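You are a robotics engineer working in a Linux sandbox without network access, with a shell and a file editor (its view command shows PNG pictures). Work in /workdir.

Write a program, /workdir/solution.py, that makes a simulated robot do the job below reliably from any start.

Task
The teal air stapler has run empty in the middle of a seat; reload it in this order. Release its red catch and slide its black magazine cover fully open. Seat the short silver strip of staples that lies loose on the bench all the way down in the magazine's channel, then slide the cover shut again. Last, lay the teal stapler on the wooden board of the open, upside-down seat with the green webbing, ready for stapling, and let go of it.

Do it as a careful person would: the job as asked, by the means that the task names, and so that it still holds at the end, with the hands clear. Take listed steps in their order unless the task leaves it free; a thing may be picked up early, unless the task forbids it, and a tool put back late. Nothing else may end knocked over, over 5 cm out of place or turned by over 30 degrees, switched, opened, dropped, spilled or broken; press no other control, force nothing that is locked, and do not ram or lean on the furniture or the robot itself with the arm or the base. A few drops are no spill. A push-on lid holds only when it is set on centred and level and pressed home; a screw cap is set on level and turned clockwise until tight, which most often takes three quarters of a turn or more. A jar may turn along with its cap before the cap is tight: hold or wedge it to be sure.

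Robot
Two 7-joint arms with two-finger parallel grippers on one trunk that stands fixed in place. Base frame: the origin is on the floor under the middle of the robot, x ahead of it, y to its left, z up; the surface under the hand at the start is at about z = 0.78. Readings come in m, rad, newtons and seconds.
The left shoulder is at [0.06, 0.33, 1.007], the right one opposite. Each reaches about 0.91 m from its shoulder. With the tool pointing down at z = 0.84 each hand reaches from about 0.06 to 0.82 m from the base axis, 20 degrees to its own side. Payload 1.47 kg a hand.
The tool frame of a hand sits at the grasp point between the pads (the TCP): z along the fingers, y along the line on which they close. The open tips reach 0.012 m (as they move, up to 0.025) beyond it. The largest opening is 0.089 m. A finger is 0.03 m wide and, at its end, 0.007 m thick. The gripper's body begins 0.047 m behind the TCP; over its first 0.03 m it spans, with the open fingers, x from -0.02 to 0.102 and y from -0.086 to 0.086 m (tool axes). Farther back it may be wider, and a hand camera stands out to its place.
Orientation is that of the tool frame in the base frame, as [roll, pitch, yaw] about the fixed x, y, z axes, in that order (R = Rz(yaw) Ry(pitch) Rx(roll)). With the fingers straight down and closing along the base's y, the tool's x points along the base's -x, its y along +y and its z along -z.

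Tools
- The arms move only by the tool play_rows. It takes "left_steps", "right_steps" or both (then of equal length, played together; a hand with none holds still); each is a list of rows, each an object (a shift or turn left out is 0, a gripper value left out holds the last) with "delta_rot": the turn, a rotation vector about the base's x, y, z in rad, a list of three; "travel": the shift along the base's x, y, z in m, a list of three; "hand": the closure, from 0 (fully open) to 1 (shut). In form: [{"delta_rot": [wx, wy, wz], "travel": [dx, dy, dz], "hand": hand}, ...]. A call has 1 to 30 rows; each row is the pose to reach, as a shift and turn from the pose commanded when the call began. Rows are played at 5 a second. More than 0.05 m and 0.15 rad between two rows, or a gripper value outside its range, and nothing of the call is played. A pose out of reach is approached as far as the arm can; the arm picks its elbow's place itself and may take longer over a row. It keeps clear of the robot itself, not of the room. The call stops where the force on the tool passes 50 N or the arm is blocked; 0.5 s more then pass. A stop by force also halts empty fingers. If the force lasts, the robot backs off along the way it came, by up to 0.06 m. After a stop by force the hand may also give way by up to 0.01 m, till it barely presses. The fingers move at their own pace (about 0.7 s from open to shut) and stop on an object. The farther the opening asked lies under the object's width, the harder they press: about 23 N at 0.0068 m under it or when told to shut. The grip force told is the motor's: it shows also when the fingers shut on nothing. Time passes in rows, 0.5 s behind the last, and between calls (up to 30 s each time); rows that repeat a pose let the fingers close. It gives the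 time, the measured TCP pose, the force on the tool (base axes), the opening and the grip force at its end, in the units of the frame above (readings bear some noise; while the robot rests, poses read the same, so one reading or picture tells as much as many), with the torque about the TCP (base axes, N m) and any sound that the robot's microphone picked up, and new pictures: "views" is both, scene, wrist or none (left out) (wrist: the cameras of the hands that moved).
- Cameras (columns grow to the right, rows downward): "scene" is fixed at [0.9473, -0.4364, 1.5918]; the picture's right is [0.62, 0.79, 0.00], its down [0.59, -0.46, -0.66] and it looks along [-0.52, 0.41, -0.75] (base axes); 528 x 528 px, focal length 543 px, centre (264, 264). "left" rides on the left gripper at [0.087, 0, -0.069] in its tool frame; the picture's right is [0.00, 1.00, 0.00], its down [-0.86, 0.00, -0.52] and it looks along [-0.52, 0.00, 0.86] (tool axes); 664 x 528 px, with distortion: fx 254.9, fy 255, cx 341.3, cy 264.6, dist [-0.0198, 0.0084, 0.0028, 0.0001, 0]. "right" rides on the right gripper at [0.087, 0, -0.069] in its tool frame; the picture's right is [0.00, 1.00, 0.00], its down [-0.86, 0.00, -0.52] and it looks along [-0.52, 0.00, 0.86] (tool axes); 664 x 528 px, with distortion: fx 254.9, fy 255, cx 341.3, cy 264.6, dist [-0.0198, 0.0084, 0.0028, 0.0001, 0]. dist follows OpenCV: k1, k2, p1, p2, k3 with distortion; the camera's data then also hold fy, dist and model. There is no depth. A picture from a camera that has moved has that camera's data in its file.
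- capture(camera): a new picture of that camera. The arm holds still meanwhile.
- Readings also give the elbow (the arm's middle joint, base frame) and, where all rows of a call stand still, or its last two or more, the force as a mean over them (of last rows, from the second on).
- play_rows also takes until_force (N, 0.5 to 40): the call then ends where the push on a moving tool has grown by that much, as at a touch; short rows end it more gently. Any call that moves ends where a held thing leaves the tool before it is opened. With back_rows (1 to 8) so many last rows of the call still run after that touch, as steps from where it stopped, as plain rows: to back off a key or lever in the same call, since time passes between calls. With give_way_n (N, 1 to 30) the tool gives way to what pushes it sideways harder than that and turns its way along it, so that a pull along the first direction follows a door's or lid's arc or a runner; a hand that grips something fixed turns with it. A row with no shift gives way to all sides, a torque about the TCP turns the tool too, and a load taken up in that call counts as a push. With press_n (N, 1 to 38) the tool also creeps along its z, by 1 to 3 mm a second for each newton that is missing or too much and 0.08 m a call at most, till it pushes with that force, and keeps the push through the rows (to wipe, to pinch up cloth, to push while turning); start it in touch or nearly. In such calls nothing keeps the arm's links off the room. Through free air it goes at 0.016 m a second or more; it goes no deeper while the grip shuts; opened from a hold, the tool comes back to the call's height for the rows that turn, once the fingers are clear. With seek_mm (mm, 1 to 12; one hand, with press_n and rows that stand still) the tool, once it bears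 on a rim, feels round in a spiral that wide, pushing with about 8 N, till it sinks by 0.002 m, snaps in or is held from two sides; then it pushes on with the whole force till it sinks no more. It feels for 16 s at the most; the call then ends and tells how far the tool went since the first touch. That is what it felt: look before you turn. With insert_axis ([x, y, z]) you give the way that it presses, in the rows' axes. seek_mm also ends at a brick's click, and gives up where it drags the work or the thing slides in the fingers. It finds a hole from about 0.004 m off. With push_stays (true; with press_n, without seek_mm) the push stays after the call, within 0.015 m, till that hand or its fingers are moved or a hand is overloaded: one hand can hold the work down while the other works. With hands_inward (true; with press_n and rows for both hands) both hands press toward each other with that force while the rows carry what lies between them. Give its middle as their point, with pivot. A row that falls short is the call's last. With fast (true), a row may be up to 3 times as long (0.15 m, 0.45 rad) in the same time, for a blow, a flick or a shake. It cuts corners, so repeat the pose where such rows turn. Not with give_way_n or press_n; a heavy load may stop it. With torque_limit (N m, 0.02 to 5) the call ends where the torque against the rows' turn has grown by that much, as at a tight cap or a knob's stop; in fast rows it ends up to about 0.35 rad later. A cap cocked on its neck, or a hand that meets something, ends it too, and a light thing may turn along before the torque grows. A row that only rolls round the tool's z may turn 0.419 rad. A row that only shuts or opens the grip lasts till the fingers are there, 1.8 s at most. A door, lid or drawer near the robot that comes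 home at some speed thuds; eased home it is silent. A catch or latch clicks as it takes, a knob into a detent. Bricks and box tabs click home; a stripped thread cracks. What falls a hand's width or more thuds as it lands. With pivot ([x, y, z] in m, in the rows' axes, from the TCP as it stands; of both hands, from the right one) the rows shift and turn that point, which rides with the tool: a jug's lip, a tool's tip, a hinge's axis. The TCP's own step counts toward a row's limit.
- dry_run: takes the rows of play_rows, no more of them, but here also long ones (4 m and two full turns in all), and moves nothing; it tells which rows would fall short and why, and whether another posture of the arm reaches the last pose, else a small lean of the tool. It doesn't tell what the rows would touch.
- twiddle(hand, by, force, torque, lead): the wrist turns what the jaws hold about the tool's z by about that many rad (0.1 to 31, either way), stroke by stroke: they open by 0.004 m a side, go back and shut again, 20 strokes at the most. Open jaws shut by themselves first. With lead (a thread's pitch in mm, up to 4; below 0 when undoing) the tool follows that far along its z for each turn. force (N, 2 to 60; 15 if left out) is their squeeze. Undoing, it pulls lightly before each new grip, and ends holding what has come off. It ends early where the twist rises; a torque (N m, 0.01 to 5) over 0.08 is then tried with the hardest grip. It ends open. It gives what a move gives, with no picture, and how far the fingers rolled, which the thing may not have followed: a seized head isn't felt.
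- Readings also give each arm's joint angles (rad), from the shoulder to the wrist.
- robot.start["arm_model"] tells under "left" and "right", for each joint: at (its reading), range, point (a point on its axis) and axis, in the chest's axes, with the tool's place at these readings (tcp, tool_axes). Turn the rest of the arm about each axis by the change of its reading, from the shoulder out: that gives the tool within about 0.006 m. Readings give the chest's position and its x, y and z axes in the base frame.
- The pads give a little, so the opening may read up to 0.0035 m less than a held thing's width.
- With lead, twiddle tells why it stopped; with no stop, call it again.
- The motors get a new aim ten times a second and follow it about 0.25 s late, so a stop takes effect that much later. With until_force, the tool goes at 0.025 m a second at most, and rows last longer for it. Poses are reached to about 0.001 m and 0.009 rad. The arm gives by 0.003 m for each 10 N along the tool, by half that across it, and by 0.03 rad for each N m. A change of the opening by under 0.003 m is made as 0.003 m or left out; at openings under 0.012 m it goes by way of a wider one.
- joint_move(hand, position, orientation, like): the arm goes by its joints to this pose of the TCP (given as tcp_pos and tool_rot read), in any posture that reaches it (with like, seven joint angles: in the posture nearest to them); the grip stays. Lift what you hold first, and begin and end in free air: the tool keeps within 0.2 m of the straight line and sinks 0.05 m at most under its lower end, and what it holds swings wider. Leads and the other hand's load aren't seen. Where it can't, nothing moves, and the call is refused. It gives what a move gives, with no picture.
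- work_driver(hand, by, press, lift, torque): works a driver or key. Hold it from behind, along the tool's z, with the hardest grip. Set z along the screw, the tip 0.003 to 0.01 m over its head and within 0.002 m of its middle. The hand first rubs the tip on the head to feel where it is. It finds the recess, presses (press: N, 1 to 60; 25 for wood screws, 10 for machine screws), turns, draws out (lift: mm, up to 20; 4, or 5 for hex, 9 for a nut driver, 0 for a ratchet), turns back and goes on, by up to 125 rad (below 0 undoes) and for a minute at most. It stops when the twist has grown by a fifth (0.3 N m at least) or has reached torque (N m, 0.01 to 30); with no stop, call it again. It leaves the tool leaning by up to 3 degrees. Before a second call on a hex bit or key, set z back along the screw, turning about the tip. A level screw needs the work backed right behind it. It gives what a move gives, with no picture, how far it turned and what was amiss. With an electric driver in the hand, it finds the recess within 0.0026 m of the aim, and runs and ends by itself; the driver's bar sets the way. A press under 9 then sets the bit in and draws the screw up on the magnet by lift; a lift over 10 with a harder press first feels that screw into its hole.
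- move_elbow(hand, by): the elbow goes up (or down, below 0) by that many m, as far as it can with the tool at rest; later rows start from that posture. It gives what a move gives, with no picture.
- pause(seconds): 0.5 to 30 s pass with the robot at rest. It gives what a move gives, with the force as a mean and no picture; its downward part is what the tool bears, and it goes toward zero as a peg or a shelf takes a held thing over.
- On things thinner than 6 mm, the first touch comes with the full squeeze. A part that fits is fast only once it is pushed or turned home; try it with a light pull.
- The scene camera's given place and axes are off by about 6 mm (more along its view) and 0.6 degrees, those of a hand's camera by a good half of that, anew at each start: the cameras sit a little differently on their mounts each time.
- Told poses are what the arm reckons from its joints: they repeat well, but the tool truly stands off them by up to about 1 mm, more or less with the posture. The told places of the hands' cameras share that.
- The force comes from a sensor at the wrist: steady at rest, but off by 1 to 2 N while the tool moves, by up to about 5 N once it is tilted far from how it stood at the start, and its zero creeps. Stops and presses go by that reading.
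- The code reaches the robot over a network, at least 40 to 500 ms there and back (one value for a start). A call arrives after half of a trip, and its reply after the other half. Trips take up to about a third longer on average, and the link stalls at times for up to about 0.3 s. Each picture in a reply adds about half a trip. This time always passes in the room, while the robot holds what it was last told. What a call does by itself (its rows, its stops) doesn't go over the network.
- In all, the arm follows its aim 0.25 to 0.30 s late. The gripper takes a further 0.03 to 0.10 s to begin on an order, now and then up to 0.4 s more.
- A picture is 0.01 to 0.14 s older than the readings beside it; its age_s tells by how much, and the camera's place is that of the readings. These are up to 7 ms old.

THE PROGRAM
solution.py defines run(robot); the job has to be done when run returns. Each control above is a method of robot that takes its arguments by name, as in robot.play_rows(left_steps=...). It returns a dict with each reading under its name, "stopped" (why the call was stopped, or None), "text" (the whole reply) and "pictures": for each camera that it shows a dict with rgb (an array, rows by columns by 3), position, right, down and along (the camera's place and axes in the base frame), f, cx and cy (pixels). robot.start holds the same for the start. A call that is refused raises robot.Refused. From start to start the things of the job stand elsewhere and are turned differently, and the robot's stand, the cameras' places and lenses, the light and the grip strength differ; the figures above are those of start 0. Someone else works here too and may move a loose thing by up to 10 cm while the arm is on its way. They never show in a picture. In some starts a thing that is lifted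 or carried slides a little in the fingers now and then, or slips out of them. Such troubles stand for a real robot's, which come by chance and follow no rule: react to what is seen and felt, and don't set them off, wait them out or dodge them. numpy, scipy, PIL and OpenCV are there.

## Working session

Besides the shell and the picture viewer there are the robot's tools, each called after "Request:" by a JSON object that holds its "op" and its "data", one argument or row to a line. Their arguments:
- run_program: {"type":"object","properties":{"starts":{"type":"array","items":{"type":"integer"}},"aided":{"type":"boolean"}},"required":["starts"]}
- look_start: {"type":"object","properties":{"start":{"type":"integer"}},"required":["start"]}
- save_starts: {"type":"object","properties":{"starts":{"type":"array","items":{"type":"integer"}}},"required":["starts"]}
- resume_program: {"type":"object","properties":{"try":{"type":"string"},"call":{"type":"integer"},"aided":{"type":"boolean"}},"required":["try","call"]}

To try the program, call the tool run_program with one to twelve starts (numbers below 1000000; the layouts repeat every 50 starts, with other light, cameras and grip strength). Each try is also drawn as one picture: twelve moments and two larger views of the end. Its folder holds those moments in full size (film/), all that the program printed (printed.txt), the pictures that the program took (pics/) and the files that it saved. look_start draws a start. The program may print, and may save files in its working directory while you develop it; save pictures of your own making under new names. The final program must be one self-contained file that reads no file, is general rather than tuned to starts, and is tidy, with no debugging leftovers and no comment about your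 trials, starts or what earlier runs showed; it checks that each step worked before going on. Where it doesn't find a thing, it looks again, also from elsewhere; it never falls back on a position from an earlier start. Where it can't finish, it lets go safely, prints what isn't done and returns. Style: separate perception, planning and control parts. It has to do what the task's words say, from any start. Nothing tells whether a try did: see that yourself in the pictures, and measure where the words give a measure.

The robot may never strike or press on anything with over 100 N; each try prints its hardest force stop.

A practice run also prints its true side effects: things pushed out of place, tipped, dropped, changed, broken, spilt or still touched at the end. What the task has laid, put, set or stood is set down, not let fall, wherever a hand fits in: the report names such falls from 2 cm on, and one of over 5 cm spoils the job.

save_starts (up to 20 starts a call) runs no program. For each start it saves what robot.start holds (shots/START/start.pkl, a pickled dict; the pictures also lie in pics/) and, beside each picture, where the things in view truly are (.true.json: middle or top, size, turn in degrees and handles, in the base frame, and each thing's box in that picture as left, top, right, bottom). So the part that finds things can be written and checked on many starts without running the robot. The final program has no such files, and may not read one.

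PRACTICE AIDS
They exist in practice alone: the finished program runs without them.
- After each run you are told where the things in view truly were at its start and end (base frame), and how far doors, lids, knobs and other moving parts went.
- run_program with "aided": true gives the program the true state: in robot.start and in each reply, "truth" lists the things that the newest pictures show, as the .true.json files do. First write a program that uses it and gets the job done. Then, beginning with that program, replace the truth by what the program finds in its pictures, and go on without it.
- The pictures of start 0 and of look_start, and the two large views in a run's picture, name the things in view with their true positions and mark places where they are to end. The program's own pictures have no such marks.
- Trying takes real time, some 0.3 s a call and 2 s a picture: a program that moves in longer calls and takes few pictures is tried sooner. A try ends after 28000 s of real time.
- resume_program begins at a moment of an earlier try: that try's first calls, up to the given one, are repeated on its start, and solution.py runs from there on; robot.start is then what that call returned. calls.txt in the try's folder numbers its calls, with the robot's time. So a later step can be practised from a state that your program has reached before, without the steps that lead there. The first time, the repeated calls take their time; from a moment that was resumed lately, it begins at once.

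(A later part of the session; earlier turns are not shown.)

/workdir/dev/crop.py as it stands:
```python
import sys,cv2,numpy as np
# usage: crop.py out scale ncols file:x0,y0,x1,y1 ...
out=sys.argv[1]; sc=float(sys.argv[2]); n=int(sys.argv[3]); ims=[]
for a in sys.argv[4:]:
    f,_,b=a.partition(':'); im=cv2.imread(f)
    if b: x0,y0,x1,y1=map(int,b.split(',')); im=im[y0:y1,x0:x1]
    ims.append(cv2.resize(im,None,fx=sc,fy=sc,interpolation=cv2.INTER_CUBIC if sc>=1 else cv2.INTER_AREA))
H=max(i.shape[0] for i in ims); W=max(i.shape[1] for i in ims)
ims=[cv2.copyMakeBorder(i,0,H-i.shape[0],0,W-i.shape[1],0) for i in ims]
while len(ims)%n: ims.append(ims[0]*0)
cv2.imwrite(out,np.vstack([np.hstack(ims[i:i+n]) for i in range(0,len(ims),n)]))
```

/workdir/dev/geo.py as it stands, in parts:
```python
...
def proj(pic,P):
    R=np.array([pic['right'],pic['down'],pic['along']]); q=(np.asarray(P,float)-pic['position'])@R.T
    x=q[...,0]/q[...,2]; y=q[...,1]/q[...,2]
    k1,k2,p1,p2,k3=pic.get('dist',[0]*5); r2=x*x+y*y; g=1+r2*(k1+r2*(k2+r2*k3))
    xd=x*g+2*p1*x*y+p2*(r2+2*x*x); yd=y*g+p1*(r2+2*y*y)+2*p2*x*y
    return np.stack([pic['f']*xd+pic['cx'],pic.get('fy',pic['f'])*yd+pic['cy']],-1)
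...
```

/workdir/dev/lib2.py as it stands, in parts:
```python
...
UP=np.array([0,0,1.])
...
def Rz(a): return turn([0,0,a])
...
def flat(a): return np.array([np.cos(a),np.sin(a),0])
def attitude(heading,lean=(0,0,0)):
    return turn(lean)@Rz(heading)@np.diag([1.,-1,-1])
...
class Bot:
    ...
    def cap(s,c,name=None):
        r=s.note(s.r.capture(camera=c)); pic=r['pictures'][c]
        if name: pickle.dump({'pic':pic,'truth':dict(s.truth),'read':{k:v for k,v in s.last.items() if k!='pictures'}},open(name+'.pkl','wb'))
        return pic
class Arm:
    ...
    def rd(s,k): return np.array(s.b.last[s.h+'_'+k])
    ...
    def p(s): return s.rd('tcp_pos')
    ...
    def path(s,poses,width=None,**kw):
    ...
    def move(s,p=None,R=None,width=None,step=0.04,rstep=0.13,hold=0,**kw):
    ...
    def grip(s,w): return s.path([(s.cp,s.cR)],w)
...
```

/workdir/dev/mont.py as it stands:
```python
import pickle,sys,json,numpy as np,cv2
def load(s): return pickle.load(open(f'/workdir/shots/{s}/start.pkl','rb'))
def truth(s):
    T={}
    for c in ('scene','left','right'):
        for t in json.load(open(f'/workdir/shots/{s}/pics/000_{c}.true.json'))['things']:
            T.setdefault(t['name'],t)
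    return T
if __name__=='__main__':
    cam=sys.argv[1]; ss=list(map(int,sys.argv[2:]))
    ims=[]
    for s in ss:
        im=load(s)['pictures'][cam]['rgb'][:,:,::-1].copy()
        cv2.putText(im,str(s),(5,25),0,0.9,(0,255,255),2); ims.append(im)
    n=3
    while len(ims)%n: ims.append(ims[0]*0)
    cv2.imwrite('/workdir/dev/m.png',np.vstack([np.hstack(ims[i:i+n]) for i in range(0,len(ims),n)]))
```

View /workdir/dev/m.png

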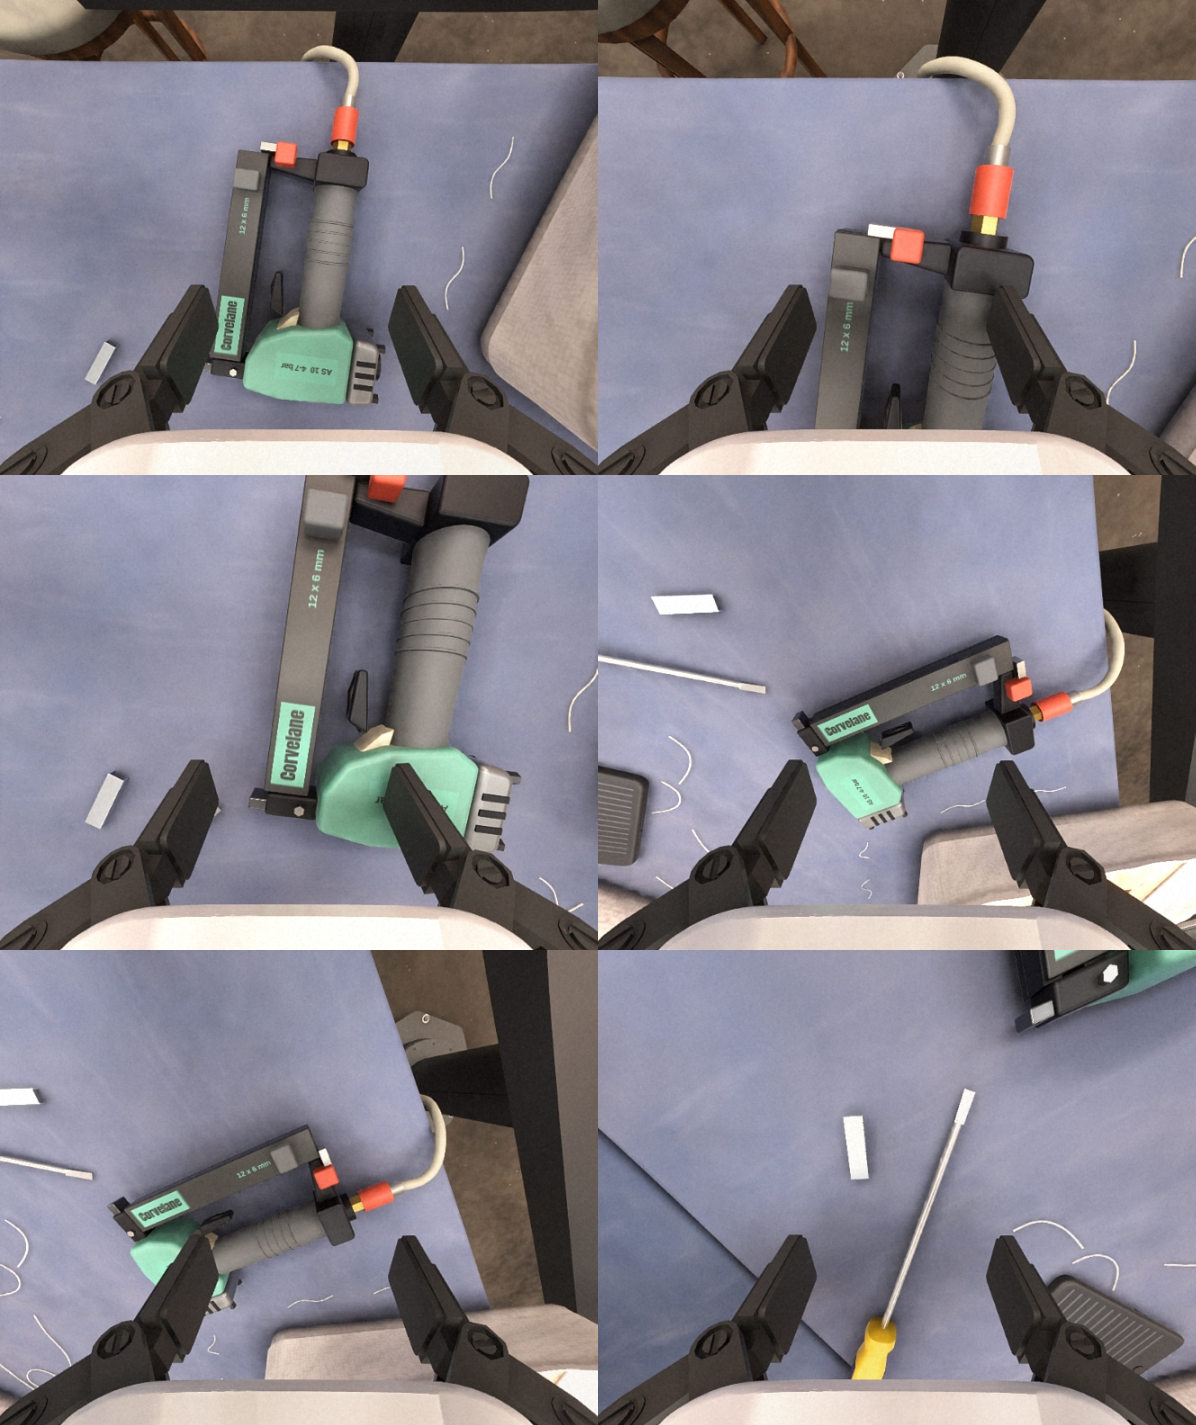

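```bash
cd /workdir; cat > dev/e9.py <<'E'
def run(robot):
    b=Bot(robot); T=b.truth; L=b.left; Rr=b.right
    def frame():
        a=T['air stapler']; c=np.array(a['centre'])*[1,1,0]
        yaw=np.radians(a['yaw']); S=Rz(yaw)
        return yaw,(lambda x,y,z: c+S@np.array([x,y,z]))
    def st(A,tag=''):
        s=b.last['stopped']; b.cap(A.h); c=T['teal stapler catch']['centre']; m=T['teal stapler magazine']['top']
        print('   ',tag,A.p[2],A.rd('width'),A.rd('gripper_force'),'F',A.rd('force'),'T',np.round(A.rd('torque')@A.R,2),'rel',np.round((T['air stapler']['centre']-A.p)@A.R*1000),'tilt',T['air stapler']['tilt'],'dz',round(c[2]-m[2]-0.019,3),'trig',T['stapler trigger']['now'],(s or '')[:70])
    print(robot.start['arm_model']['left']['range'])
    B=T['board of the open seat']; sh=(np.array(B['top'])-[0.524,0.308,0.85])
    yaw,W=frame()
    L.move([0.42,0.2,1.05]); L.move(None,attitude(0))
    R=attitude(yaw+np.pi)
    Rr.move(W(-0.012,-0.021,0.95),R,width=0.055)
    Rr.move(W(-0.012,-0.021,0.86))
    Rr.move(W(-0.012,-0.021,0.810),step=0.005,until_force=4)
    Rr.grip(0)
    Rr.move(W(-0.012,-0.021,0.83),step=0.005,hold=3)
    R=attitude(np.pi/2)
    Rr.move(sh+[0.43,-0.17,0.83],R,step=0.015,rstep=0.1,hold=3)
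    Rr.move(sh+[0.43,-0.17,0.810],step=0.004,hold=2)
    Rr.grip(0.055)
    Rr.move(sh+[0.43,-0.17,0.88]); st(Rr); Rr.move([0.4,-0.45,1.0])
    A=L
    for x in (-0.034,-0.042,-0.050):
        yaw,W=frame(); R=attitude(yaw,flat(yaw)*np.radians(30)); z=R[:,2]
        P=W(x,-0.021,0.803)-z*0.0155
        A.move(P-z*0.08,R,width=0.047)
        A.move(P-z*0.04)
        A.move(P,step=0.005,until_force=4); st(A,'x=%g'%x)
        A.grip(0); st(A,'grip')
        for dz in (0.02,0.05,0.12):
            A.move(P+UP*dz,step=0.006,hold=2); st(A)
            if A.rd('width')<0.02 or T['air stapler']['tilt']>20: break
        else:
            robot.pause(seconds=10); st(A)
        if A.rd('width')>0.02: A.move(P,step=0.005,until_force=15)
        A.grip(0.047); A.move(A.p-z*0.08); st(A,'end')
E
cat dev/lib2.py dev/e9.py > solution.py
```

```text
(no output)
```

Request:
{"op": "run_program", "data": {
  "starts": [0],
  "aided": true
}}

```text
start 0: the program ran to its end; ended at 165 s after 67 calls; force stops 0; side effects: none; picture: runs/012_start0/film.png
truly, at the start (base frame, m): magazine cover middle [0.494, -0.198, 0.813], slid to 0.0 (shut 0.0, open 0.095); staple strip middle [0.61, -0.34, 0.783], turned -28.0 degrees; teal stapler magazine top [0.546, -0.205, 0.797], turned 173.0 degrees; air stapler middle [0.491, -0.146, 0.803], turned 173.0 degrees; board of the open seat top [0.524, 0.308, 0.85], turned -121.0 degrees; loose thread middle [0.419, 0.045, 0.781]; loose thread middle [0.528, 0.0, 0.781]; teal stapler catch middle [0.421, -0.164, 0.816], slid to -0.0 (shut 0.0, open 0.01); stapler trigger middle [0.538, -0.168, 0.803], turned to -0.0 degrees (shut 0.0, open 17.0); seat cover edge middle [0.519, 0.31, 0.841], its own corners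 [[0.455, 0.628, 0.882], [0.201, 0.213, 0.882], [0.59, 0.012, 0.885], [0.819, 0.388, 0.886]], 36% lying open; open seat middle [0.522, 0.305, 0.817], turned -121.0 degrees; seat wadding middle [0.329, 0.421, 0.841], its own corners [[0.405, 0.57, 0.852], [0.231, 0.3, 0.854], [0.231, 0.243, 0.829], [0.443, 0.589, 0.829]], 86% lying open
truly, at the end (base frame, m): magazine cover middle [0.508, -0.172, 0.813], slid to 0.0001 (shut 0.0, open 0.095); staple strip middle [0.61, -0.34, 0.783], turned -28.0 degrees; teal stapler magazine top [0.508, -0.12, 0.797], turned -91.0 degrees; air stapler middle [0.456, -0.181, 0.803], turned -91.0 degrees; board of the open seat top [0.524, 0.308, 0.85], turned -121.0 degrees; stapler trigger middle [0.473, -0.131, 0.803], turned to -0.0 degrees (shut 0.0, open 17.0); teal stapler catch middle [0.483, -0.248, 0.816], slid to -0.0 (shut 0.0, open 0.01); loose thread middle [0.419, 0.045, 0.781]; loose thread middle [0.528, 0.0, 0.781]; loose thread middle [0.681, -0.463, 0.781]; air hose middle [0.32, -0.355, 0.589]; loose thread middle [0.739, -0.247, 0.781]; flat screwdriver middle [0.717, -0.374, 0.791], turned 132.0 degrees; seat standing on its edge middle [0.601, -0.832, 1.022], turned -57.0 degrees; loose thread middle [0.797, -0.219, 0.781]
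truly, parts that move: magazine cover slides from 0 (shut) to 95 (open) mm: 0 at the start, 0 to 0.1 on the way, 0.1 at the end; teal stapler catch slides from 0 (shut) to 10 (open) mm: -0 at the start, -0 to -0 on the way, -0 at the end; stapler trigger turns from 0 (shut) to 17 (open) degrees: -0 at the start, -0 to -0 on the way, -0 at the end
 0. ] T [ 0.01 -0.01 -0.01] rel [-12.  23.  77.] tilt 0 dz -0.0 trig -0.0 
    x=-0.034 0.817 0.0472 0.1 F [-0.7  0.5 -0.5] T [ 0.15  0.09 -0.01] rel [ 33. -18.  27.] tilt 0 dz -0.0 trig -0.0 
    grip 0.8169 0.0364 23.0 F [-1.6 -1.5 -0.5] T [ 0.07  0.05 -0.07] rel [ 33. -19.  27.] tilt 0 dz -0.0 trig -0.0 
     0.8365 0.0364 23.0 F [-0.8  1.7 -8.5] T [-0.01  0.13  0.13] rel [ 34. -19.  23.] tilt 11 dz 0.022 trig -0.0 
     0.866 0.0364 23.0 F [ -1.6   0.8 -10.4] T [-0.03  0.11  0.17] rel [ 35. -18.  23.] tilt 11 dz 0.023 trig -0.0 
     0.9361 0.0364 23.0 F [ -0.9   0.5 -10.6] T [-0.08  0.04  0.13] rel [ 34. -18.  22.] tilt 11 dz 0.023 trig -0.0 
     0.9361 0.0364 23.0 F [ -0.9   0.5 -10.6] T [-0.08  0.04  0.13] rel [ 34. -18.  22.] tilt 11 dz 0.023 trig -0.0 
    end 0.8964 0.0472 0.0 F [-0.8  0.5 -1. ] T [ 0.21  0.08 -0.  ] rel [ 34. -10. 116.] tilt 0 dz -0.0 trig -0.0 
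    x=-0.042 0.8177 0.0472 0.0 F [-0.9  0.5 -0.8] T [ 0.2   0.09 -0.01] rel [ 41. -18.  27.] tilt 0 dz -0.0 trig -0.0 
    grip 0.8173 0.036 23.1 F [-3.3  1.3 -0.3] T [ 0.2   0.08 -0.02] rel [ 41. -19.  27.] tilt 0 dz -0.0 trig -0.0 
     0.8375 0.036 23.8 F [-0.5  0.1 -8.1] T [-0.02 -0.03  0.11] rel [ 43. -18.  21.] tilt 12 dz 0.025 trig -0.0 
     0.8665 0.036 23.2 F [ -1.    0.4 -10. ] T [-0.11 -0.    0.21] rel [ 43. -19.  21.] tilt 12 dz 0.026 trig -0.0 
     0.9367 0.036 23.4 F [ -1.1   0.4 -10.5] T [-0.04 -0.05  0.15] rel [ 43. -19.  21.] tilt 12 dz 0.026 trig -0.0 
     0.9367 0.036 23.4 F [ -1.1   0.4 -10.5] T [-0.04 -0.05  0.15] rel [ 43. -19.  21.] tilt 12 dz 0.026 trig -0.0 
    end 0.8885 0.0468 0.1 F [-0.5  0.5 -0.5] T [0.13 0.08 0.  ] rel [ 40. -18. 109.] tilt 0 dz -0.0 trig -0.0 
    x=-0.05 0.8176 0.0468 0.1 F [-0.6  0.5 -0.8] T [ 0.16  0.08 -0.  ] rel [ 49. -18.  27.] tilt 0 dz -0.0 trig -0.0 
    grip 0.8172 0.0364 23.2 F [-2.4  2.3 -0.1] T [0.12 0.02 0.01] rel [ 49. -18.  27.] tilt 0 dz -0.0 trig -0.0 
     0.8368 0.0364 22.4 F [-1.3  0.7 -9.6] T [-0.11  0.18  0.11] rel [ 46. -19.  37.] tilt 8 dz -0.019 trig -0.0 
     0.8669 0.0364 23.0 F [ -1.3   0.4 -10. ] T [-0.14  0.14  0.17] rel [ 45. -19.  41.] tilt 10 dz -0.024 trig -0.0 
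     0.937 0.0364 22.7 F [ -1.5   0.3 -10.7] T [-0.13  0.05  0.24] rel [ 44. -18.  44.] tilt 13 dz -0.03 trig -0.0 
     0.937 0.0364 22.7 F [ -1.5   0.3 -10.7] T [-0.13  0.05  0.24] rel [ 44. -18.  44.] tilt 13 dz -0.03 trig -0.0 
    end 0.89 0.0468 0.0 F [-0.5  0.8 -0.8] T [ 0.16  0.14 -0.01] rel [ 46. -18. 111.] tilt 0 dz -0.0 trig -0.0
```

```bash
cd /workdir; head -3 runs/012_start0/printed.txt | cut -c1-400; cat > dev/e10.py <<'E'
def run(robot):
    b=Bot(robot); T=b.truth; L=b.left; Rr=b.right
    def frame():
        a=T['air stapler']; c=np.array(a['centre'])*[1,1,0]
        yaw=np.radians(a['yaw']); S=Rz(yaw)
        return yaw,(lambda x,y,z: c+S@np.array([x,y,z]))
    def st(A,tag=''):
        s=b.last['stopped']; oor='out of reach' in b.last['text']; b.cap(A.h); c=T['teal stapler catch']['centre']; m=T['teal stapler magazine']['top']
        print(tag,A.p.round(3),A.rd('width'),'F',A.rd('force'),'rel',np.round((T['air stapler']['centre']-A.p)@A.R*1000),'tilt',T['air stapler']['tilt'],'dz',round(c[2]-m[2]-0.019,3),'J7 %.1f'%A.rd('joint angles')[6],(s or '')[:70],'OOR' if oor else '')
    B=T['board of the open seat']; sh=(np.array(B['top'])-[0.524,0.308,0.85])
    L.move([0.42,0.2,1.05]); L.move(None,attitude(0))
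    d=robot.dry_run(left_steps=[{'travel':[0.1,0,0]},{'travel':[0.6,0,0]}]); pickle.dump(d,open('dry.pkl','wb'))
    def pose(c,yaw,flip,x=-0.04):
        R=attitude(yaw+flip,flat(yaw)*np.radians(30))
        return np.array(c)+Rz(yaw)@[x,-0.021,0.023]-R[:,2]*0.0155,R
    def take(A,flip):
        for k in range(3):
            yaw,W=frame(); P,R=pose(W(0,0,0.78),yaw,flip); z=R[:,2]
            A.move(P-z*0.08+UP*0.05,R,width=0.047); A.move(P-z*0.06); b.cap(A.h)
            yaw,W=frame(); P2,R=pose(W(0,0,0.78),yaw,flip)
            if np.linalg.norm(P2-P)<0.003: break
        A.move(P-z*0.04)
        A.move(P,step=0.005,until_force=4)
        A.grip(0); st(A,'grip'); return P
    A=Rr; P=take(A,np.pi)
    A.move(P+UP*0.035,step=0.006,hold=1); st(A,'lift')
    P,R=pose(sh+[0.45,-0.18,0.78],-np.pi/2,np.pi)
    A.move(P+UP*0.035,R,step=0.015,rstep=0.1,hold=1); st(A,'moved')
    if A.rd('width')>0.02: A.move(P,step=0.005,until_force=15)
    A.grip(0.047); A.move(A.p-R[:,2]*0.08); st(A,'end'); A.move([0.4,-0.45,1.0])
    A=L; P=take(A,0)
    A.move(P+UP*0.03,step=0.006,hold=1); st(A,'lift')
    if A.rd('width')<0.02: return
    A.move(P+UP*0.15,step=0.012); st(A,'lift')
    by=np.radians(B['yaw']); c=np.array(B['top'])+Rz(by)@[0.0,0.145,0]
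    P,R=pose(c,by,0)
    A.move(P+UP*0.08,R,step=0.015,rstep=0.08); st(A,'over'); b.cap('scene')
    if A.rd('width')<0.02: return
    A.move(P+UP*0.03,step=0.01); A.move(P-UP*0.003,step=0.004,until_force=14); st(A,'down')
    A.grip(0.047); A.move(A.p-R[:,2]*0.1); st(A,'end'); A.move(A.p+UP*0.08,attitude(by)); robot.pause(seconds=3); st(A); b.cap('scene')
E
cat dev/lib2.py dev/e10.py > solution.py
```

```text
[[-3.05433, 3.05433], [-2.02458, 2.05949], [-3.05433, 3.05433], [-0.05236, 3.15905], [-3.05433, 3.05433], [-1.65806, 3.10669], [-3.05433, 3.05433]]
     0.8803 0.0553 0.0 F [0.1 0.1 0. ] T [ 0.01 -0.01 -0.01] rel [-12.  23.  77.] tilt 0 dz -0.0 trig -0.0 
    x=-0.034 0.817 0.0472 0.1 F [-0.7  0.5 -0.5] T [ 0.15  0.09 -0.01] rel [ 33. -18.  27.] tilt 0 dz -0.0 trig -0.0 
```

Request:
{"op": "run_program", "data": {
  "starts": [0,12],
  "aided": true
}}

```text
start 0: the program ran to its end; ended at 87 s after 44 calls; force stops 0; side effects: none; picture: runs/013_start0/film.png
truly, at the start (base frame, m): magazine cover middle [0.494, -0.198, 0.813], slid to 0.0 (shut 0.0, open 0.095); staple strip middle [0.61, -0.34, 0.783], turned -28.0 degrees; teal stapler magazine top [0.546, -0.205, 0.797], turned 173.0 degrees; air stapler middle [0.491, -0.146, 0.803], turned 173.0 degrees; board of the open seat top [0.524, 0.308, 0.85], turned -121.0 degrees; loose thread middle [0.419, 0.045, 0.781]; loose thread middle [0.528, 0.0, 0.781]; teal stapler catch middle [0.421, -0.164, 0.816], slid to -0.0 (shut 0.0, open 0.01); stapler trigger middle [0.538, -0.168, 0.803], turned to -0.0 degrees (shut 0.0, open 17.0); seat cover edge middle [0.519, 0.31, 0.841], its own corners [[0.455, 0.628, 0.882], [0.201, 0.213, 0.882], [0.59, 0.012, 0.885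], [0.819, 0.388, 0.886]], 36% lying open; open seat middle [0.522, 0.305, 0.817], turned -121.0 degrees; seat wadding middle [0.329, 0.421, 0.841], its own corners [[0.405, 0.57, 0.852], [0.231, 0.3, 0.854], [0.231, 0.243, 0.829], [0.443, 0.589, 0.829]], 86% lying open
truly, at the end (base frame, m): magazine cover middle [0.696, 0.215, 0.883], slid to 0.0 (shut 0.0, open 0.095); staple strip middle [0.61, -0.34, 0.783], turned -28.0 degrees; teal stapler magazine top [0.723, 0.26, 0.867], turned -121.0 degrees; air stapler middle [0.647, 0.234, 0.873], turned -121.0 degrees; board of the open seat top [0.524, 0.308, 0.85], turned -121.0 degrees; stapler trigger middle [0.686, 0.268, 0.873], turned to -0.0 degrees (shut 0.0, open 17.0); teal stapler catch middle [0.635, 0.162, 0.886], slid to 0.0 (shut 0.0, open 0.01); seat cover edge middle [0.519, 0.31, 0.84], its own corners [[0.455, 0.628, 0.882], [0.202, 0.213, 0.882], [0.586, 0.014, 0.884], [0.819, 0.388, 0.886]], 38% lying open; open seat middle [0.522, 0.305, 0.817], turned -121.0 degrees; loose thread middle [0.681, -0.463, 0.781]; seat wadding middle [0.329, 0.421, 0.841], its own corners [[0.405, 0.57, 0.852], [0.231, 0.3, 0.854], [0.231, 0.243, 0.829], [0.443, 0.589, 0.829]], 86% lying open; loose thread middle [0.749, 0.095, 0.781]; flat screwdriver middle [0.717, -0.374, 0.791], turned 132.0 degrees; air hose middle [0.377, -0.149, 0.699]; seat standing on its edge middle [0.601, -0.832, 1.022], turned -57.0 degrees
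truly, parts that move: magazine cover slides from 0 (shut) to 95 (open) mm: 0 at the start, 0 to 0 on the way, 0 at the end; teal stapler catch slides from 0 (shut) to 10 (open) mm: -0 at the start, -0 to -0 on the way, 0 at the end; stapler trigger turns from 0 (shut) to 17 (open) degrees: -0 at the start, -0 to -0 on the way, -0 at the end
grip [ 0.534 -0.122  0.817] 0.036 F [ 0.2 -0.7 -1.4] rel [-40.  19.  26.] tilt 0 dz -0.0 J7 0.6  
lift [ 0.534 -0.122  0.852] 0.036 F [  1.2  -0.1 -12.1] rel [-40.  19.  27.] tilt 0 dz -0.001 J7 0.6  
moved [ 0.421 -0.14   0.851] 0.036 F [ 0.   1.4 -7.9] rel [-40.  20.  27.] tilt 1 dz 0.003 J7 0.0  
end [ 0.382 -0.14   0.886] 0.0468 F [0.7 0.7 1.2] rel [-40.  20. 107.] tilt 0 dz -0.0 J7 -0.0  
grip [ 0.424 -0.14   0.816] 0.036 F [-2.1 -1.9 -0.9] rel [ 40. -19.  26.] tilt 0 dz -0.0 J7 0.3  
lift [ 0.424 -0.139  0.846] 0.036 F [ -1.3   1.  -10.2] rel [ 41. -18.  20.] tilt 11 dz 0.024 J7 0.2  
lift [ 0.424 -0.14   0.967] 0.036 F [ -0.9   0.5 -10.1] rel [ 41. -19.  21.] tilt 11 dz 0.024 J7 -0.0  
over [0.644 0.282 0.965] 0.036 F [ -1.1   0.2 -10.3] rel [ 41. -20.  20.] tilt 11 dz 0.024 J7 -2.4  
down [0.644 0.282 0.887] 0.036 F [ 0.6 -0.5 -3.2] rel [ 39. -18.  26.] tilt 0 dz 0.0 J7 -2.4  
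end [0.601 0.307 0.973] 0.0464 F [-1.1  0.7 -1.5] rel [ 39. -16. 125.] tilt 0 dz 0.0 J7 -2.5  
 [0.602 0.306 1.053] 0.0464 F [ 0.  -0.2  0. ] rel [ 39. -76. 180.] tilt 0 dz 0.0 J7 -2.0

start 12: the program ran to its end; ended at 76 s after 45 calls; force stops 0; side effects: none; picture: runs/013_start12/film.png
truly, at the start (base frame, m): magazine cover middle [0.556, -0.294, 0.813], slid to 0.0 (shut 0.0, open 0.095); staple strip middle [0.66, -0.34, 0.783], turned -28.0 degrees; teal stapler magazine top [0.57, -0.243, 0.797], turned -106.0 degrees; air stapler middle [0.504, -0.289, 0.803], turned -106.0 degrees; board of the open seat top [0.574, 0.308, 0.85], turned -121.0 degrees; teal stapler catch middle [0.512, -0.361, 0.816], slid to -0.0 (shut 0.0, open 0.01); loose thread middle [0.469, 0.045, 0.781]; loose thread middle [0.578, 0.0, 0.781]; stapler trigger middle [0.532, -0.245, 0.803], turned to -0.0 degrees (shut 0.0, open 17.0); seat cover edge middle [0.569, 0.31, 0.841], its own corners [[0.505, 0.628, 0.882], [0.251, 0.213, 0.882], [0.64, 0.012, 0.885], [0.869, 0.388, 0.886]], 36% lying open; open seat middle [0.572, 0.305, 0.817], turned -121.0 degrees; loose thread middle [0.731, -0.463, 0.781]
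truly, at the end (base frame, m): magazine cover middle [0.749, 0.214, 0.883], slid to 0.0 (shut 0.0, open 0.095); staple strip middle [0.66, -0.34, 0.783], turned -28.0 degrees; teal stapler magazine top [0.776, 0.259, 0.867], turned -121.0 degrees; air stapler middle [0.701, 0.232, 0.873], turned -121.0 degrees; board of the open seat top [0.574, 0.308, 0.85], turned -121.0 degrees; stapler trigger middle [0.739, 0.267, 0.873], turned to -0.0 degrees (shut 0.0, open 17.0); seat cover edge middle [0.57, 0.31, 0.841], its own corners [[0.505, 0.628, 0.882], [0.251, 0.213, 0.882], [0.64, 0.013, 0.885], [0.869, 0.388, 0.886]], 36% lying open; teal stapler catch middle [0.69, 0.161, 0.886], slid to 0.0 (shut 0.0, open 0.01); open seat middle [0.572, 0.305, 0.817], turned -121.0 degrees; seat wadding middle [0.379, 0.421, 0.841], its own corners [[0.455, 0.57, 0.852], [0.281, 0.3, 0.854], [0.281, 0.243, 0.829], [0.492, 0.589, 0.829]], 86% lying open; loose thread middle [0.799, 0.095, 0.781]; loose thread middle [0.731, -0.463, 0.781]; air hose middle [0.42, -0.132, 0.71]
truly, parts that move: magazine cover slides from 0 (shut) to 95 (open) mm: 0 at the start, 0 to 0 on the way, 0 at the end; teal stapler catch slides from 0 (shut) to 10 (open) mm: -0 at the start, -0 to -0 on the way, 0 at the end; stapler trigger turns from 0 (shut) to 17 (open) degrees: -0 at the start, -0 to -0 on the way, -0 at the end
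grip [ 0.487 -0.242  0.816] 0.036 F [-0.2  0.   0.4] rel [-40.  19.  27.] tilt 0 dz -0.0 J7 0.2  
lift [ 0.487 -0.243  0.852] 0.036 F [ 0.2  0.1 -9.7] rel [-40.  20.  26.] tilt 1 dz 0.001 J7 -0.2  
moved [ 0.471 -0.14   0.852] 0.036 F [-0.6 -0.2 -9.1] rel [-40.  19.  26.] tilt 1 dz 0.001 J7 -0.2  
end [ 0.432 -0.14   0.886] 0.0468 F [-0.2  0.1  0.2] rel [-41.  18. 107.] tilt 0 dz -0.0 J7 -0.6  
grip [ 0.472 -0.141  0.816] 0.036 F [-0.9 -0.1 -0.1] rel [ 40. -19.  26.] tilt 0 dz -0.0 J7 0.2  
lift [ 0.472 -0.141  0.846] 0.036 F [-0.3 -0.8 -9.7] rel [ 39. -19.  25.] tilt 2 dz 0.005 J7 0.1  
lift [ 0.473 -0.141  0.967] 0.036 F [-0.1 -0.6 -9.9] rel [ 40. -18.  24.] tilt 2 dz 0.005 J7 -0.1  
over [0.693 0.282 0.966] 0.0363 F [-0.5 -1.1 -9.8] rel [ 40. -19.  28.] tilt 4 dz 0.007 J7 -2.1  
down [0.695 0.282 0.889] 0.0363 F [-2.2 -1.3 -0.1] rel [ 39. -19.  30.] tilt 1 dz -0.001 J7 -2.1  
end [0.65  0.31  0.973] 0.0468 F [ 0.2 -0.5 -0.5] rel [ 41. -22. 128.] tilt 0 dz 0.0 J7 -2.3  
 [0.65  0.31  1.053] 0.0468 F [-0.4  0.   0.2] rel [ 41. -84. 180.] tilt 0 dz 0.0 J7 -1.9
```

View /workdir/runs/013_start0/film.png

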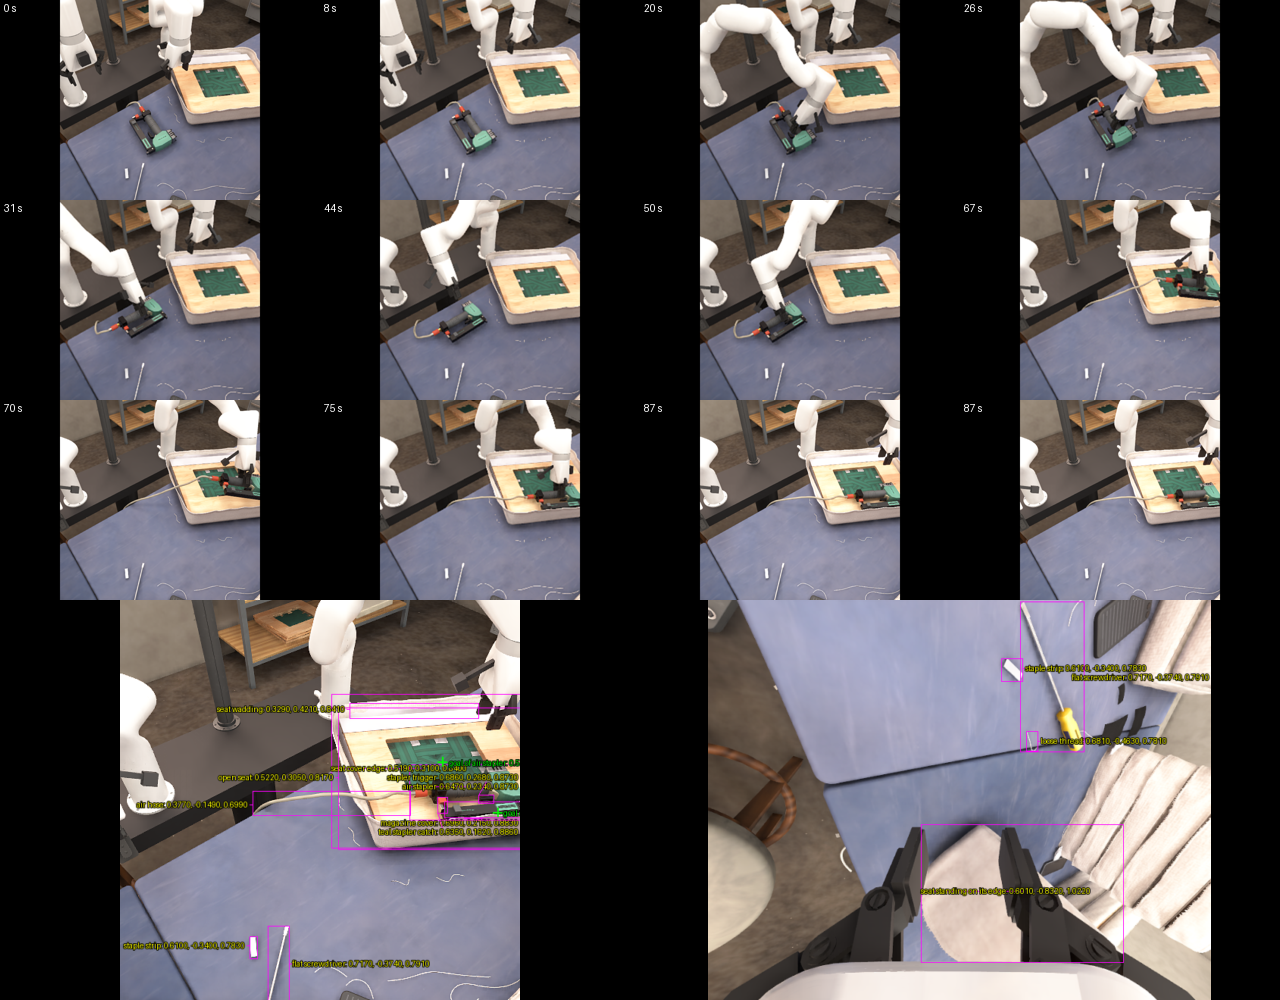

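```bash
cd /workdir; python3 -c "
import pickle
d=pickle.load(open('runs/013_start0/dry.pkl','rb')); print({k:v for k,v in d.items() if k not in('truth',)})"; ls runs/013_start0/pics | grep png
```

```text
{'stopped': None, 'text': 'left hand would fall short: row 2 (row 2: the arm is stretched; short by 0.317 m and 0.0 rad; no clear posture reaches the last pose from here)', 'left hand would fall short': 'row 2 (row 2: the arm is stretched; short by 0.317 m and 0.0 rad; no clear posture reaches the last pose from here)', 'pictures': {}}
000_left.png
000_right.png
000_scene.png
008_right.png
013_right.png
015_right.png
019_right.png
024_right.png
029_left.png
034_left.png
037_left.png
039_left.png
043_left.png
044_scene.png
048_left.png
051_left.png
055_left.png
056_scene.png
```

```bash
cd /workdir; python3 dev/crop.py dev/m.png 2.5 1 runs/003_start0/pics/036_right.png:90,290,590,528 runs/013_start0/pics/024_right.png:90,250,590,488; cat runs/013_start0/pics/024_right.json
```

```text
{"position": [0.3466, -0.0528, 0.9455], "right": [0.8682, -0.0002, 0.4961], "down": [-0.2575, -0.8549, 0.4504], "along": [0.4241, -0.5188, -0.7423], "f": 254.9, "cx": 341.3, "cy": 264.6, "fy": 255.0, "dist": [-0.0198, 0.0084, 0.0028, 0.0001, 0], "model": "radial", "age_s": 0.042}
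```

View /workdir/dev/m.png

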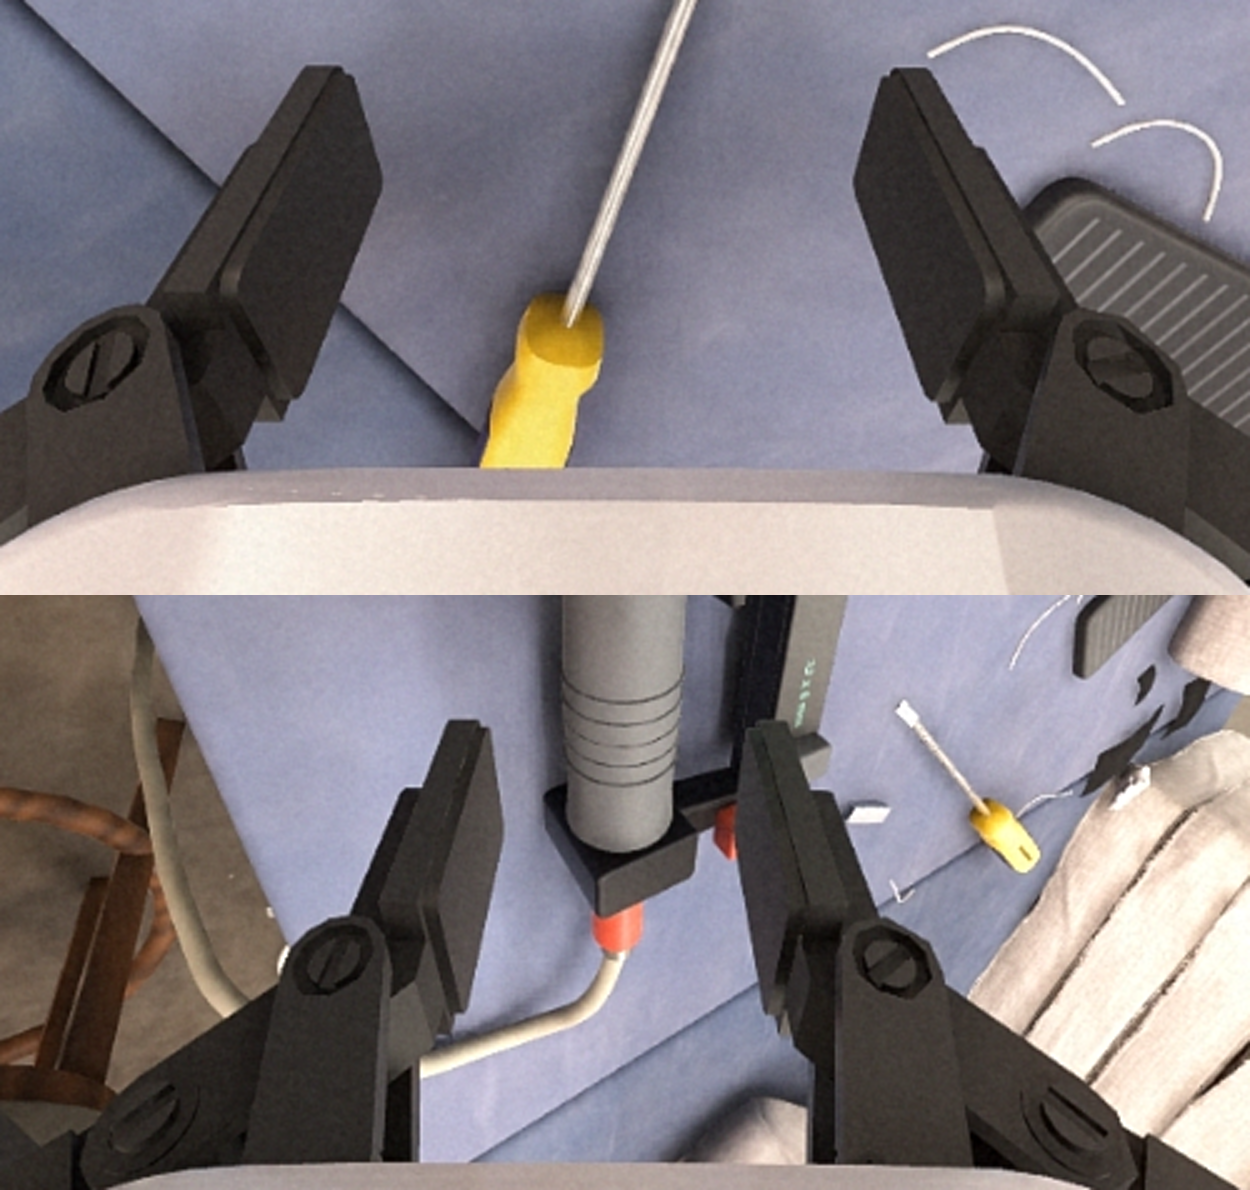

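```bash
cd /workdir; cat > dev/cs.py <<'E'
import sys; sys.path.insert(0,'/workdir/dev')
from mont import *; from geo import *
np.set_printoptions(linewidth=200)
rows={}
for s in range(30):
    st=load(s); T=truth(s); a=T['air stapler']; c=np.array(a['centre'])*[1,1,0]; S=Rz(np.radians(a['yaw']))
    B=T['board of the open seat']; SB=Rz(np.radians(B['yaw']))
    pts={'head':c+S@[-0.085,-0.01,0.826],'cover':c+S@[-0.035,0.051,0.813],'coup':c+S@[0.097,-0.021,0.805],'handle':c+S@[0.03,-0.021,0.81],'cloth':c+S@[-0.02,0.12,0.78],'wood':np.array(B['top'])+SB@[0.17,0.05,0],'web':np.array(B['top'])+SB@[0.0,0.0,-0.02]}
    if 'staple strip' in T: pts['strip']=np.array(T['staple strip']['centre'])+[0,0,0.003]
    for cam in ('left','right','scene'):
        pic=st['pictures'][cam]; o=[]
        for k,p in pts.items():
            u,v=proj(pic,p); H,W=pic['rgb'].shape[:2]
            if 3<u<W-3 and 3<v<(H-3 if cam=='scene' else 315 if abs(u-335)>90 else 460):
                col=np.median(pic['rgb'][int(v)-1:int(v)+2,int(u)-1:int(u)+2].reshape(-1,3),0).astype(int); o.append('%s %d,%d,%d'%(k[:4],*col))
        if cam!='scene' and s%2==0 or s%6==1: print(s,cam[0],' | '.join(o))
E
python3 dev/cs.py
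```

```text
0 l head 147,208,178 | cove 79,74,70 | coup 224,92,69 | hand 120,117,113 | clot 130,130,152 | wood 242,205,154 | web 73,124,101 | stri 104,103,114
0 r cove 96,89,84 | coup 253,145,122 | hand 152,145,141 | clot 157,155,179 | wood 249,241,198 | stri 254,253,250
1 l head 126,183,182 | cove 70,74,84 | coup 215,104,97 | hand 108,114,130 | clot 106,118,162 | wood 254,227,192 | web 63,105,101
1 r head 47,46,46 | cove 77,77,84 | coup 244,120,109 | hand 120,123,136 | clot 123,132,172 | stri 253,255,255
1 s head 97,154,151 | cove 50,52,59 | coup 177,84,75 | hand 84,91,102 | clot 89,99,137 | wood 232,197,168 | web 54,89,86 | stri 80,90,124
2 l head 95,160,154 | cove 51,54,60 | coup 152,70,59 | hand 75,82,91 | clot 83,98,137 | wood 213,190,157 | web 53,104,97 | stri 140,155,178
2 r head 146,215,201 | cove 80,80,84 | coup 229,105,91 | hand 110,114,121 | clot 121,131,169 | stri 199,200,215
4 l head 106,167,149 | cove 60,64,63 | coup 182,80,63 | hand 100,103,103 | clot 96,105,128 | wood 236,206,156
4 r head 133,206,187 | cove 72,75,76 | coup 226,110,90 | hand 109,116,118 | clot 117,129,159 | stri 191,201,209
6 l head 115,173,159 | cove 67,64,68 | clot 101,104,133 | wood 247,218,178 | web 69,101,91
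6 r head 186,255,248 | cove 107,103,107 | coup 84,62,65 | hand 169,168,177 | clot 160,164,204 | wood 255,255,255 | stri 255,255,255
7 l head 140,201,183 | cove 81,77,79 | coup 212,77,58 | hand 113,106,109 | wood 255,248,199
7 r head 133,202,193 | cove 72,75,79 | coup 225,111,98 | hand 114,120,128 | clot 111,123,161 | stri 186,197,213
7 s head 96,139,129 | cove 62,60,63 | coup 104,45,41 | hand 50,53,58 | clot 84,89,112 | wood 239,201,161 | web 57,97,87 | stri 152,156,170
8 l head 123,178,156 | cove 65,63,62 | coup 171,64,46 | hand 93,90,90 | clot 101,103,126 | wood 255,218,166 | web 63,94,80 | stri 96,98,119
8 r head 159,223,202 | cove 91,91,91 | coup 228,106,86 | hand 117,120,121 | clot 122,128,154 | stri 243,254,255
10 l head 98,149,131 | cove 53,55,54 | hand 82,84,83 | clot 88,94,116 | wood 236,193,144 | web 55,85,72
10 r head 99,148,127 | cove 61,60,57 | coup 180,84,68 | hand 90,90,86 | clot 89,95,114 | wood 226,189,139 | stri 151,156,160
12 l head 118,191,180 | cove 62,64,69 | coup 67,67,68 | hand 110,115,123 | clot 103,113,147 | wood 247,223,185 | web 65,113,104 | stri 170,181,201
12 r head 133,207,197 | cove 71,73,78 | coup 236,111,95 | hand 116,122,134 | clot 114,126,164 | stri 192,198,218
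13 l coup 251,107,85 | hand 49,50,51 | wood 255,255,199 | web 79,124,105
13 r head 142,214,188 | cove 79,75,74 | coup 255,117,94 | hand 122,124,125 | clot 130,134,161 | stri 230,242,252
13 s head 102,146,129 | cove 65,62,60 | coup 171,78,57 | hand 87,86,85 | clot 85,88,106 | wood 220,178,133 | web 48,76,64 | stri 141,142,146
14 l coup 201,85,69 | wood 232,187,143
14 r head 140,205,190 | cove 79,78,82 | coup 255,130,114 | hand 110,113,117 | clot 132,138,176 | wood 255,255,216 | stri 252,254,255
16 l head 120,179,162 | cove 63,61,62 | coup 185,80,64 | hand 104,105,107 | clot 111,118,147 | wood 228,221,188 | web 71,111,96 | stri 219,225,234
16 r head 165,224,194 | cove 96,89,83 | coup 254,120,96 | hand 131,128,123 | clot 149,149,170 | stri 220,213,211
18 l head 108,159,144 | cove 54,53,53 | coup 182,73,57 | hand 98,98,101 | clot 95,101,129 | wood 221,185,144 | web 52,84,72
18 r cove 89,87,87 | coup 237,109,88 | hand 121,121,125 | clot 137,144,176 | stri 222,220,224
19 l head 95,153,132 | cove 57,56,55 | coup 186,84,66 | hand 91,90,89 | clot 90,95,114 | wood 234,191,138 | web 56,91,77 | stri 135,141,144
19 r head 99,153,135 | cove 63,63,62 | coup 193,88,71 | hand 100,102,101 | clot 89,93,116 | stri 185,198,205
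19 s head 117,164,141 | cove 49,45,43 | coup 152,57,43 | hand 82,82,80 | clot 102,102,119 | wood 247,196,143 | web 61,98,81 | stri 90,92,100
20 l head 113,161,144 | cove 65,63,64 | hand 93,88,89 | clot 99,104,127 | wood 251,203,155 | web 64,109,91 | stri 98,99,120
20 r head 113,170,154 | cove 72,71,72 | coup 219,98,82 | hand 102,101,104 | clot 104,109,136 | wood 239,217,177 | stri 182,184,194
22 l head 119,194,178 | cove 70,75,77 | coup 38,40,44 | hand 101,109,113 | clot 108,119,150 | wood 229,214,175 | web 60,99,88 | stri 82,93,118
22 r head 161,219,188 | cove 94,87,82 | coup 249,113,87 | hand 140,131,126 | clot 146,142,161 | stri 243,237,235
24 l head 140,209,186 | cove 74,75,74 | coup 217,92,70 | hand 116,119,121 | clot 120,129,156 | wood 255,250,208 | web 78,118,103 | stri 179,187,196
24 r head 158,220,196 | cove 95,92,88 | coup 230,107,82 | hand 137,132,130 | clot 138,141,165 | stri 230,229,230
25 l head 164,245,223 | cove 89,87,88 | coup 211,172,97 | hand 129,127,131 | clot 146,152,189 | wood 255,255,213 | web 75,111,98 | stri 120,126,146
25 r head 146,201,185 | cove 86,82,84 | coup 211,98,81 | hand 112,113,117 | clot 117,123,152 | stri 188,184,192
25 s head 129,188,175 | cove 86,83,86 | coup 120,51,45 | hand 79,81,88 | clot 110,117,152 | wood 255,239,198 | web 73,124,112 | stri 255,255,255
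26 l head 112,174,173 | cove 59,60,68 | coup 143,68,57 | hand 94,96,108 | clot 97,107,144 | wood 228,196,163 | web 62,95,92 | stri 141,151,172
26 r head 146,229,228 | cove 83,89,98 | coup 230,115,106 | hand 117,124,141 | clot 125,139,185 | stri 207,219,243
28 l head 142,193,163 | cove 79,73,69 | coup 216,89,66 | hand 109,103,98 | clot 130,125,142 | wood 254,210,152 | web 80,110,89 | stri 143,139,148
28 r head 127,185,162 | cove 74,73,70 | coup 189,87,68 | hand 96,97,96 | clot 119,123,144 | stri 180,181,183
```

```bash
cd /workdir; python3 dev/crop.py dev/m.png 0.5 4 $(for s in 1 2 3 4 5 6 7 8 9 10; do echo shots/$s/pics/000_left.png shots/$s/pics/000_right.png; done)
```

```text
(no output)
```

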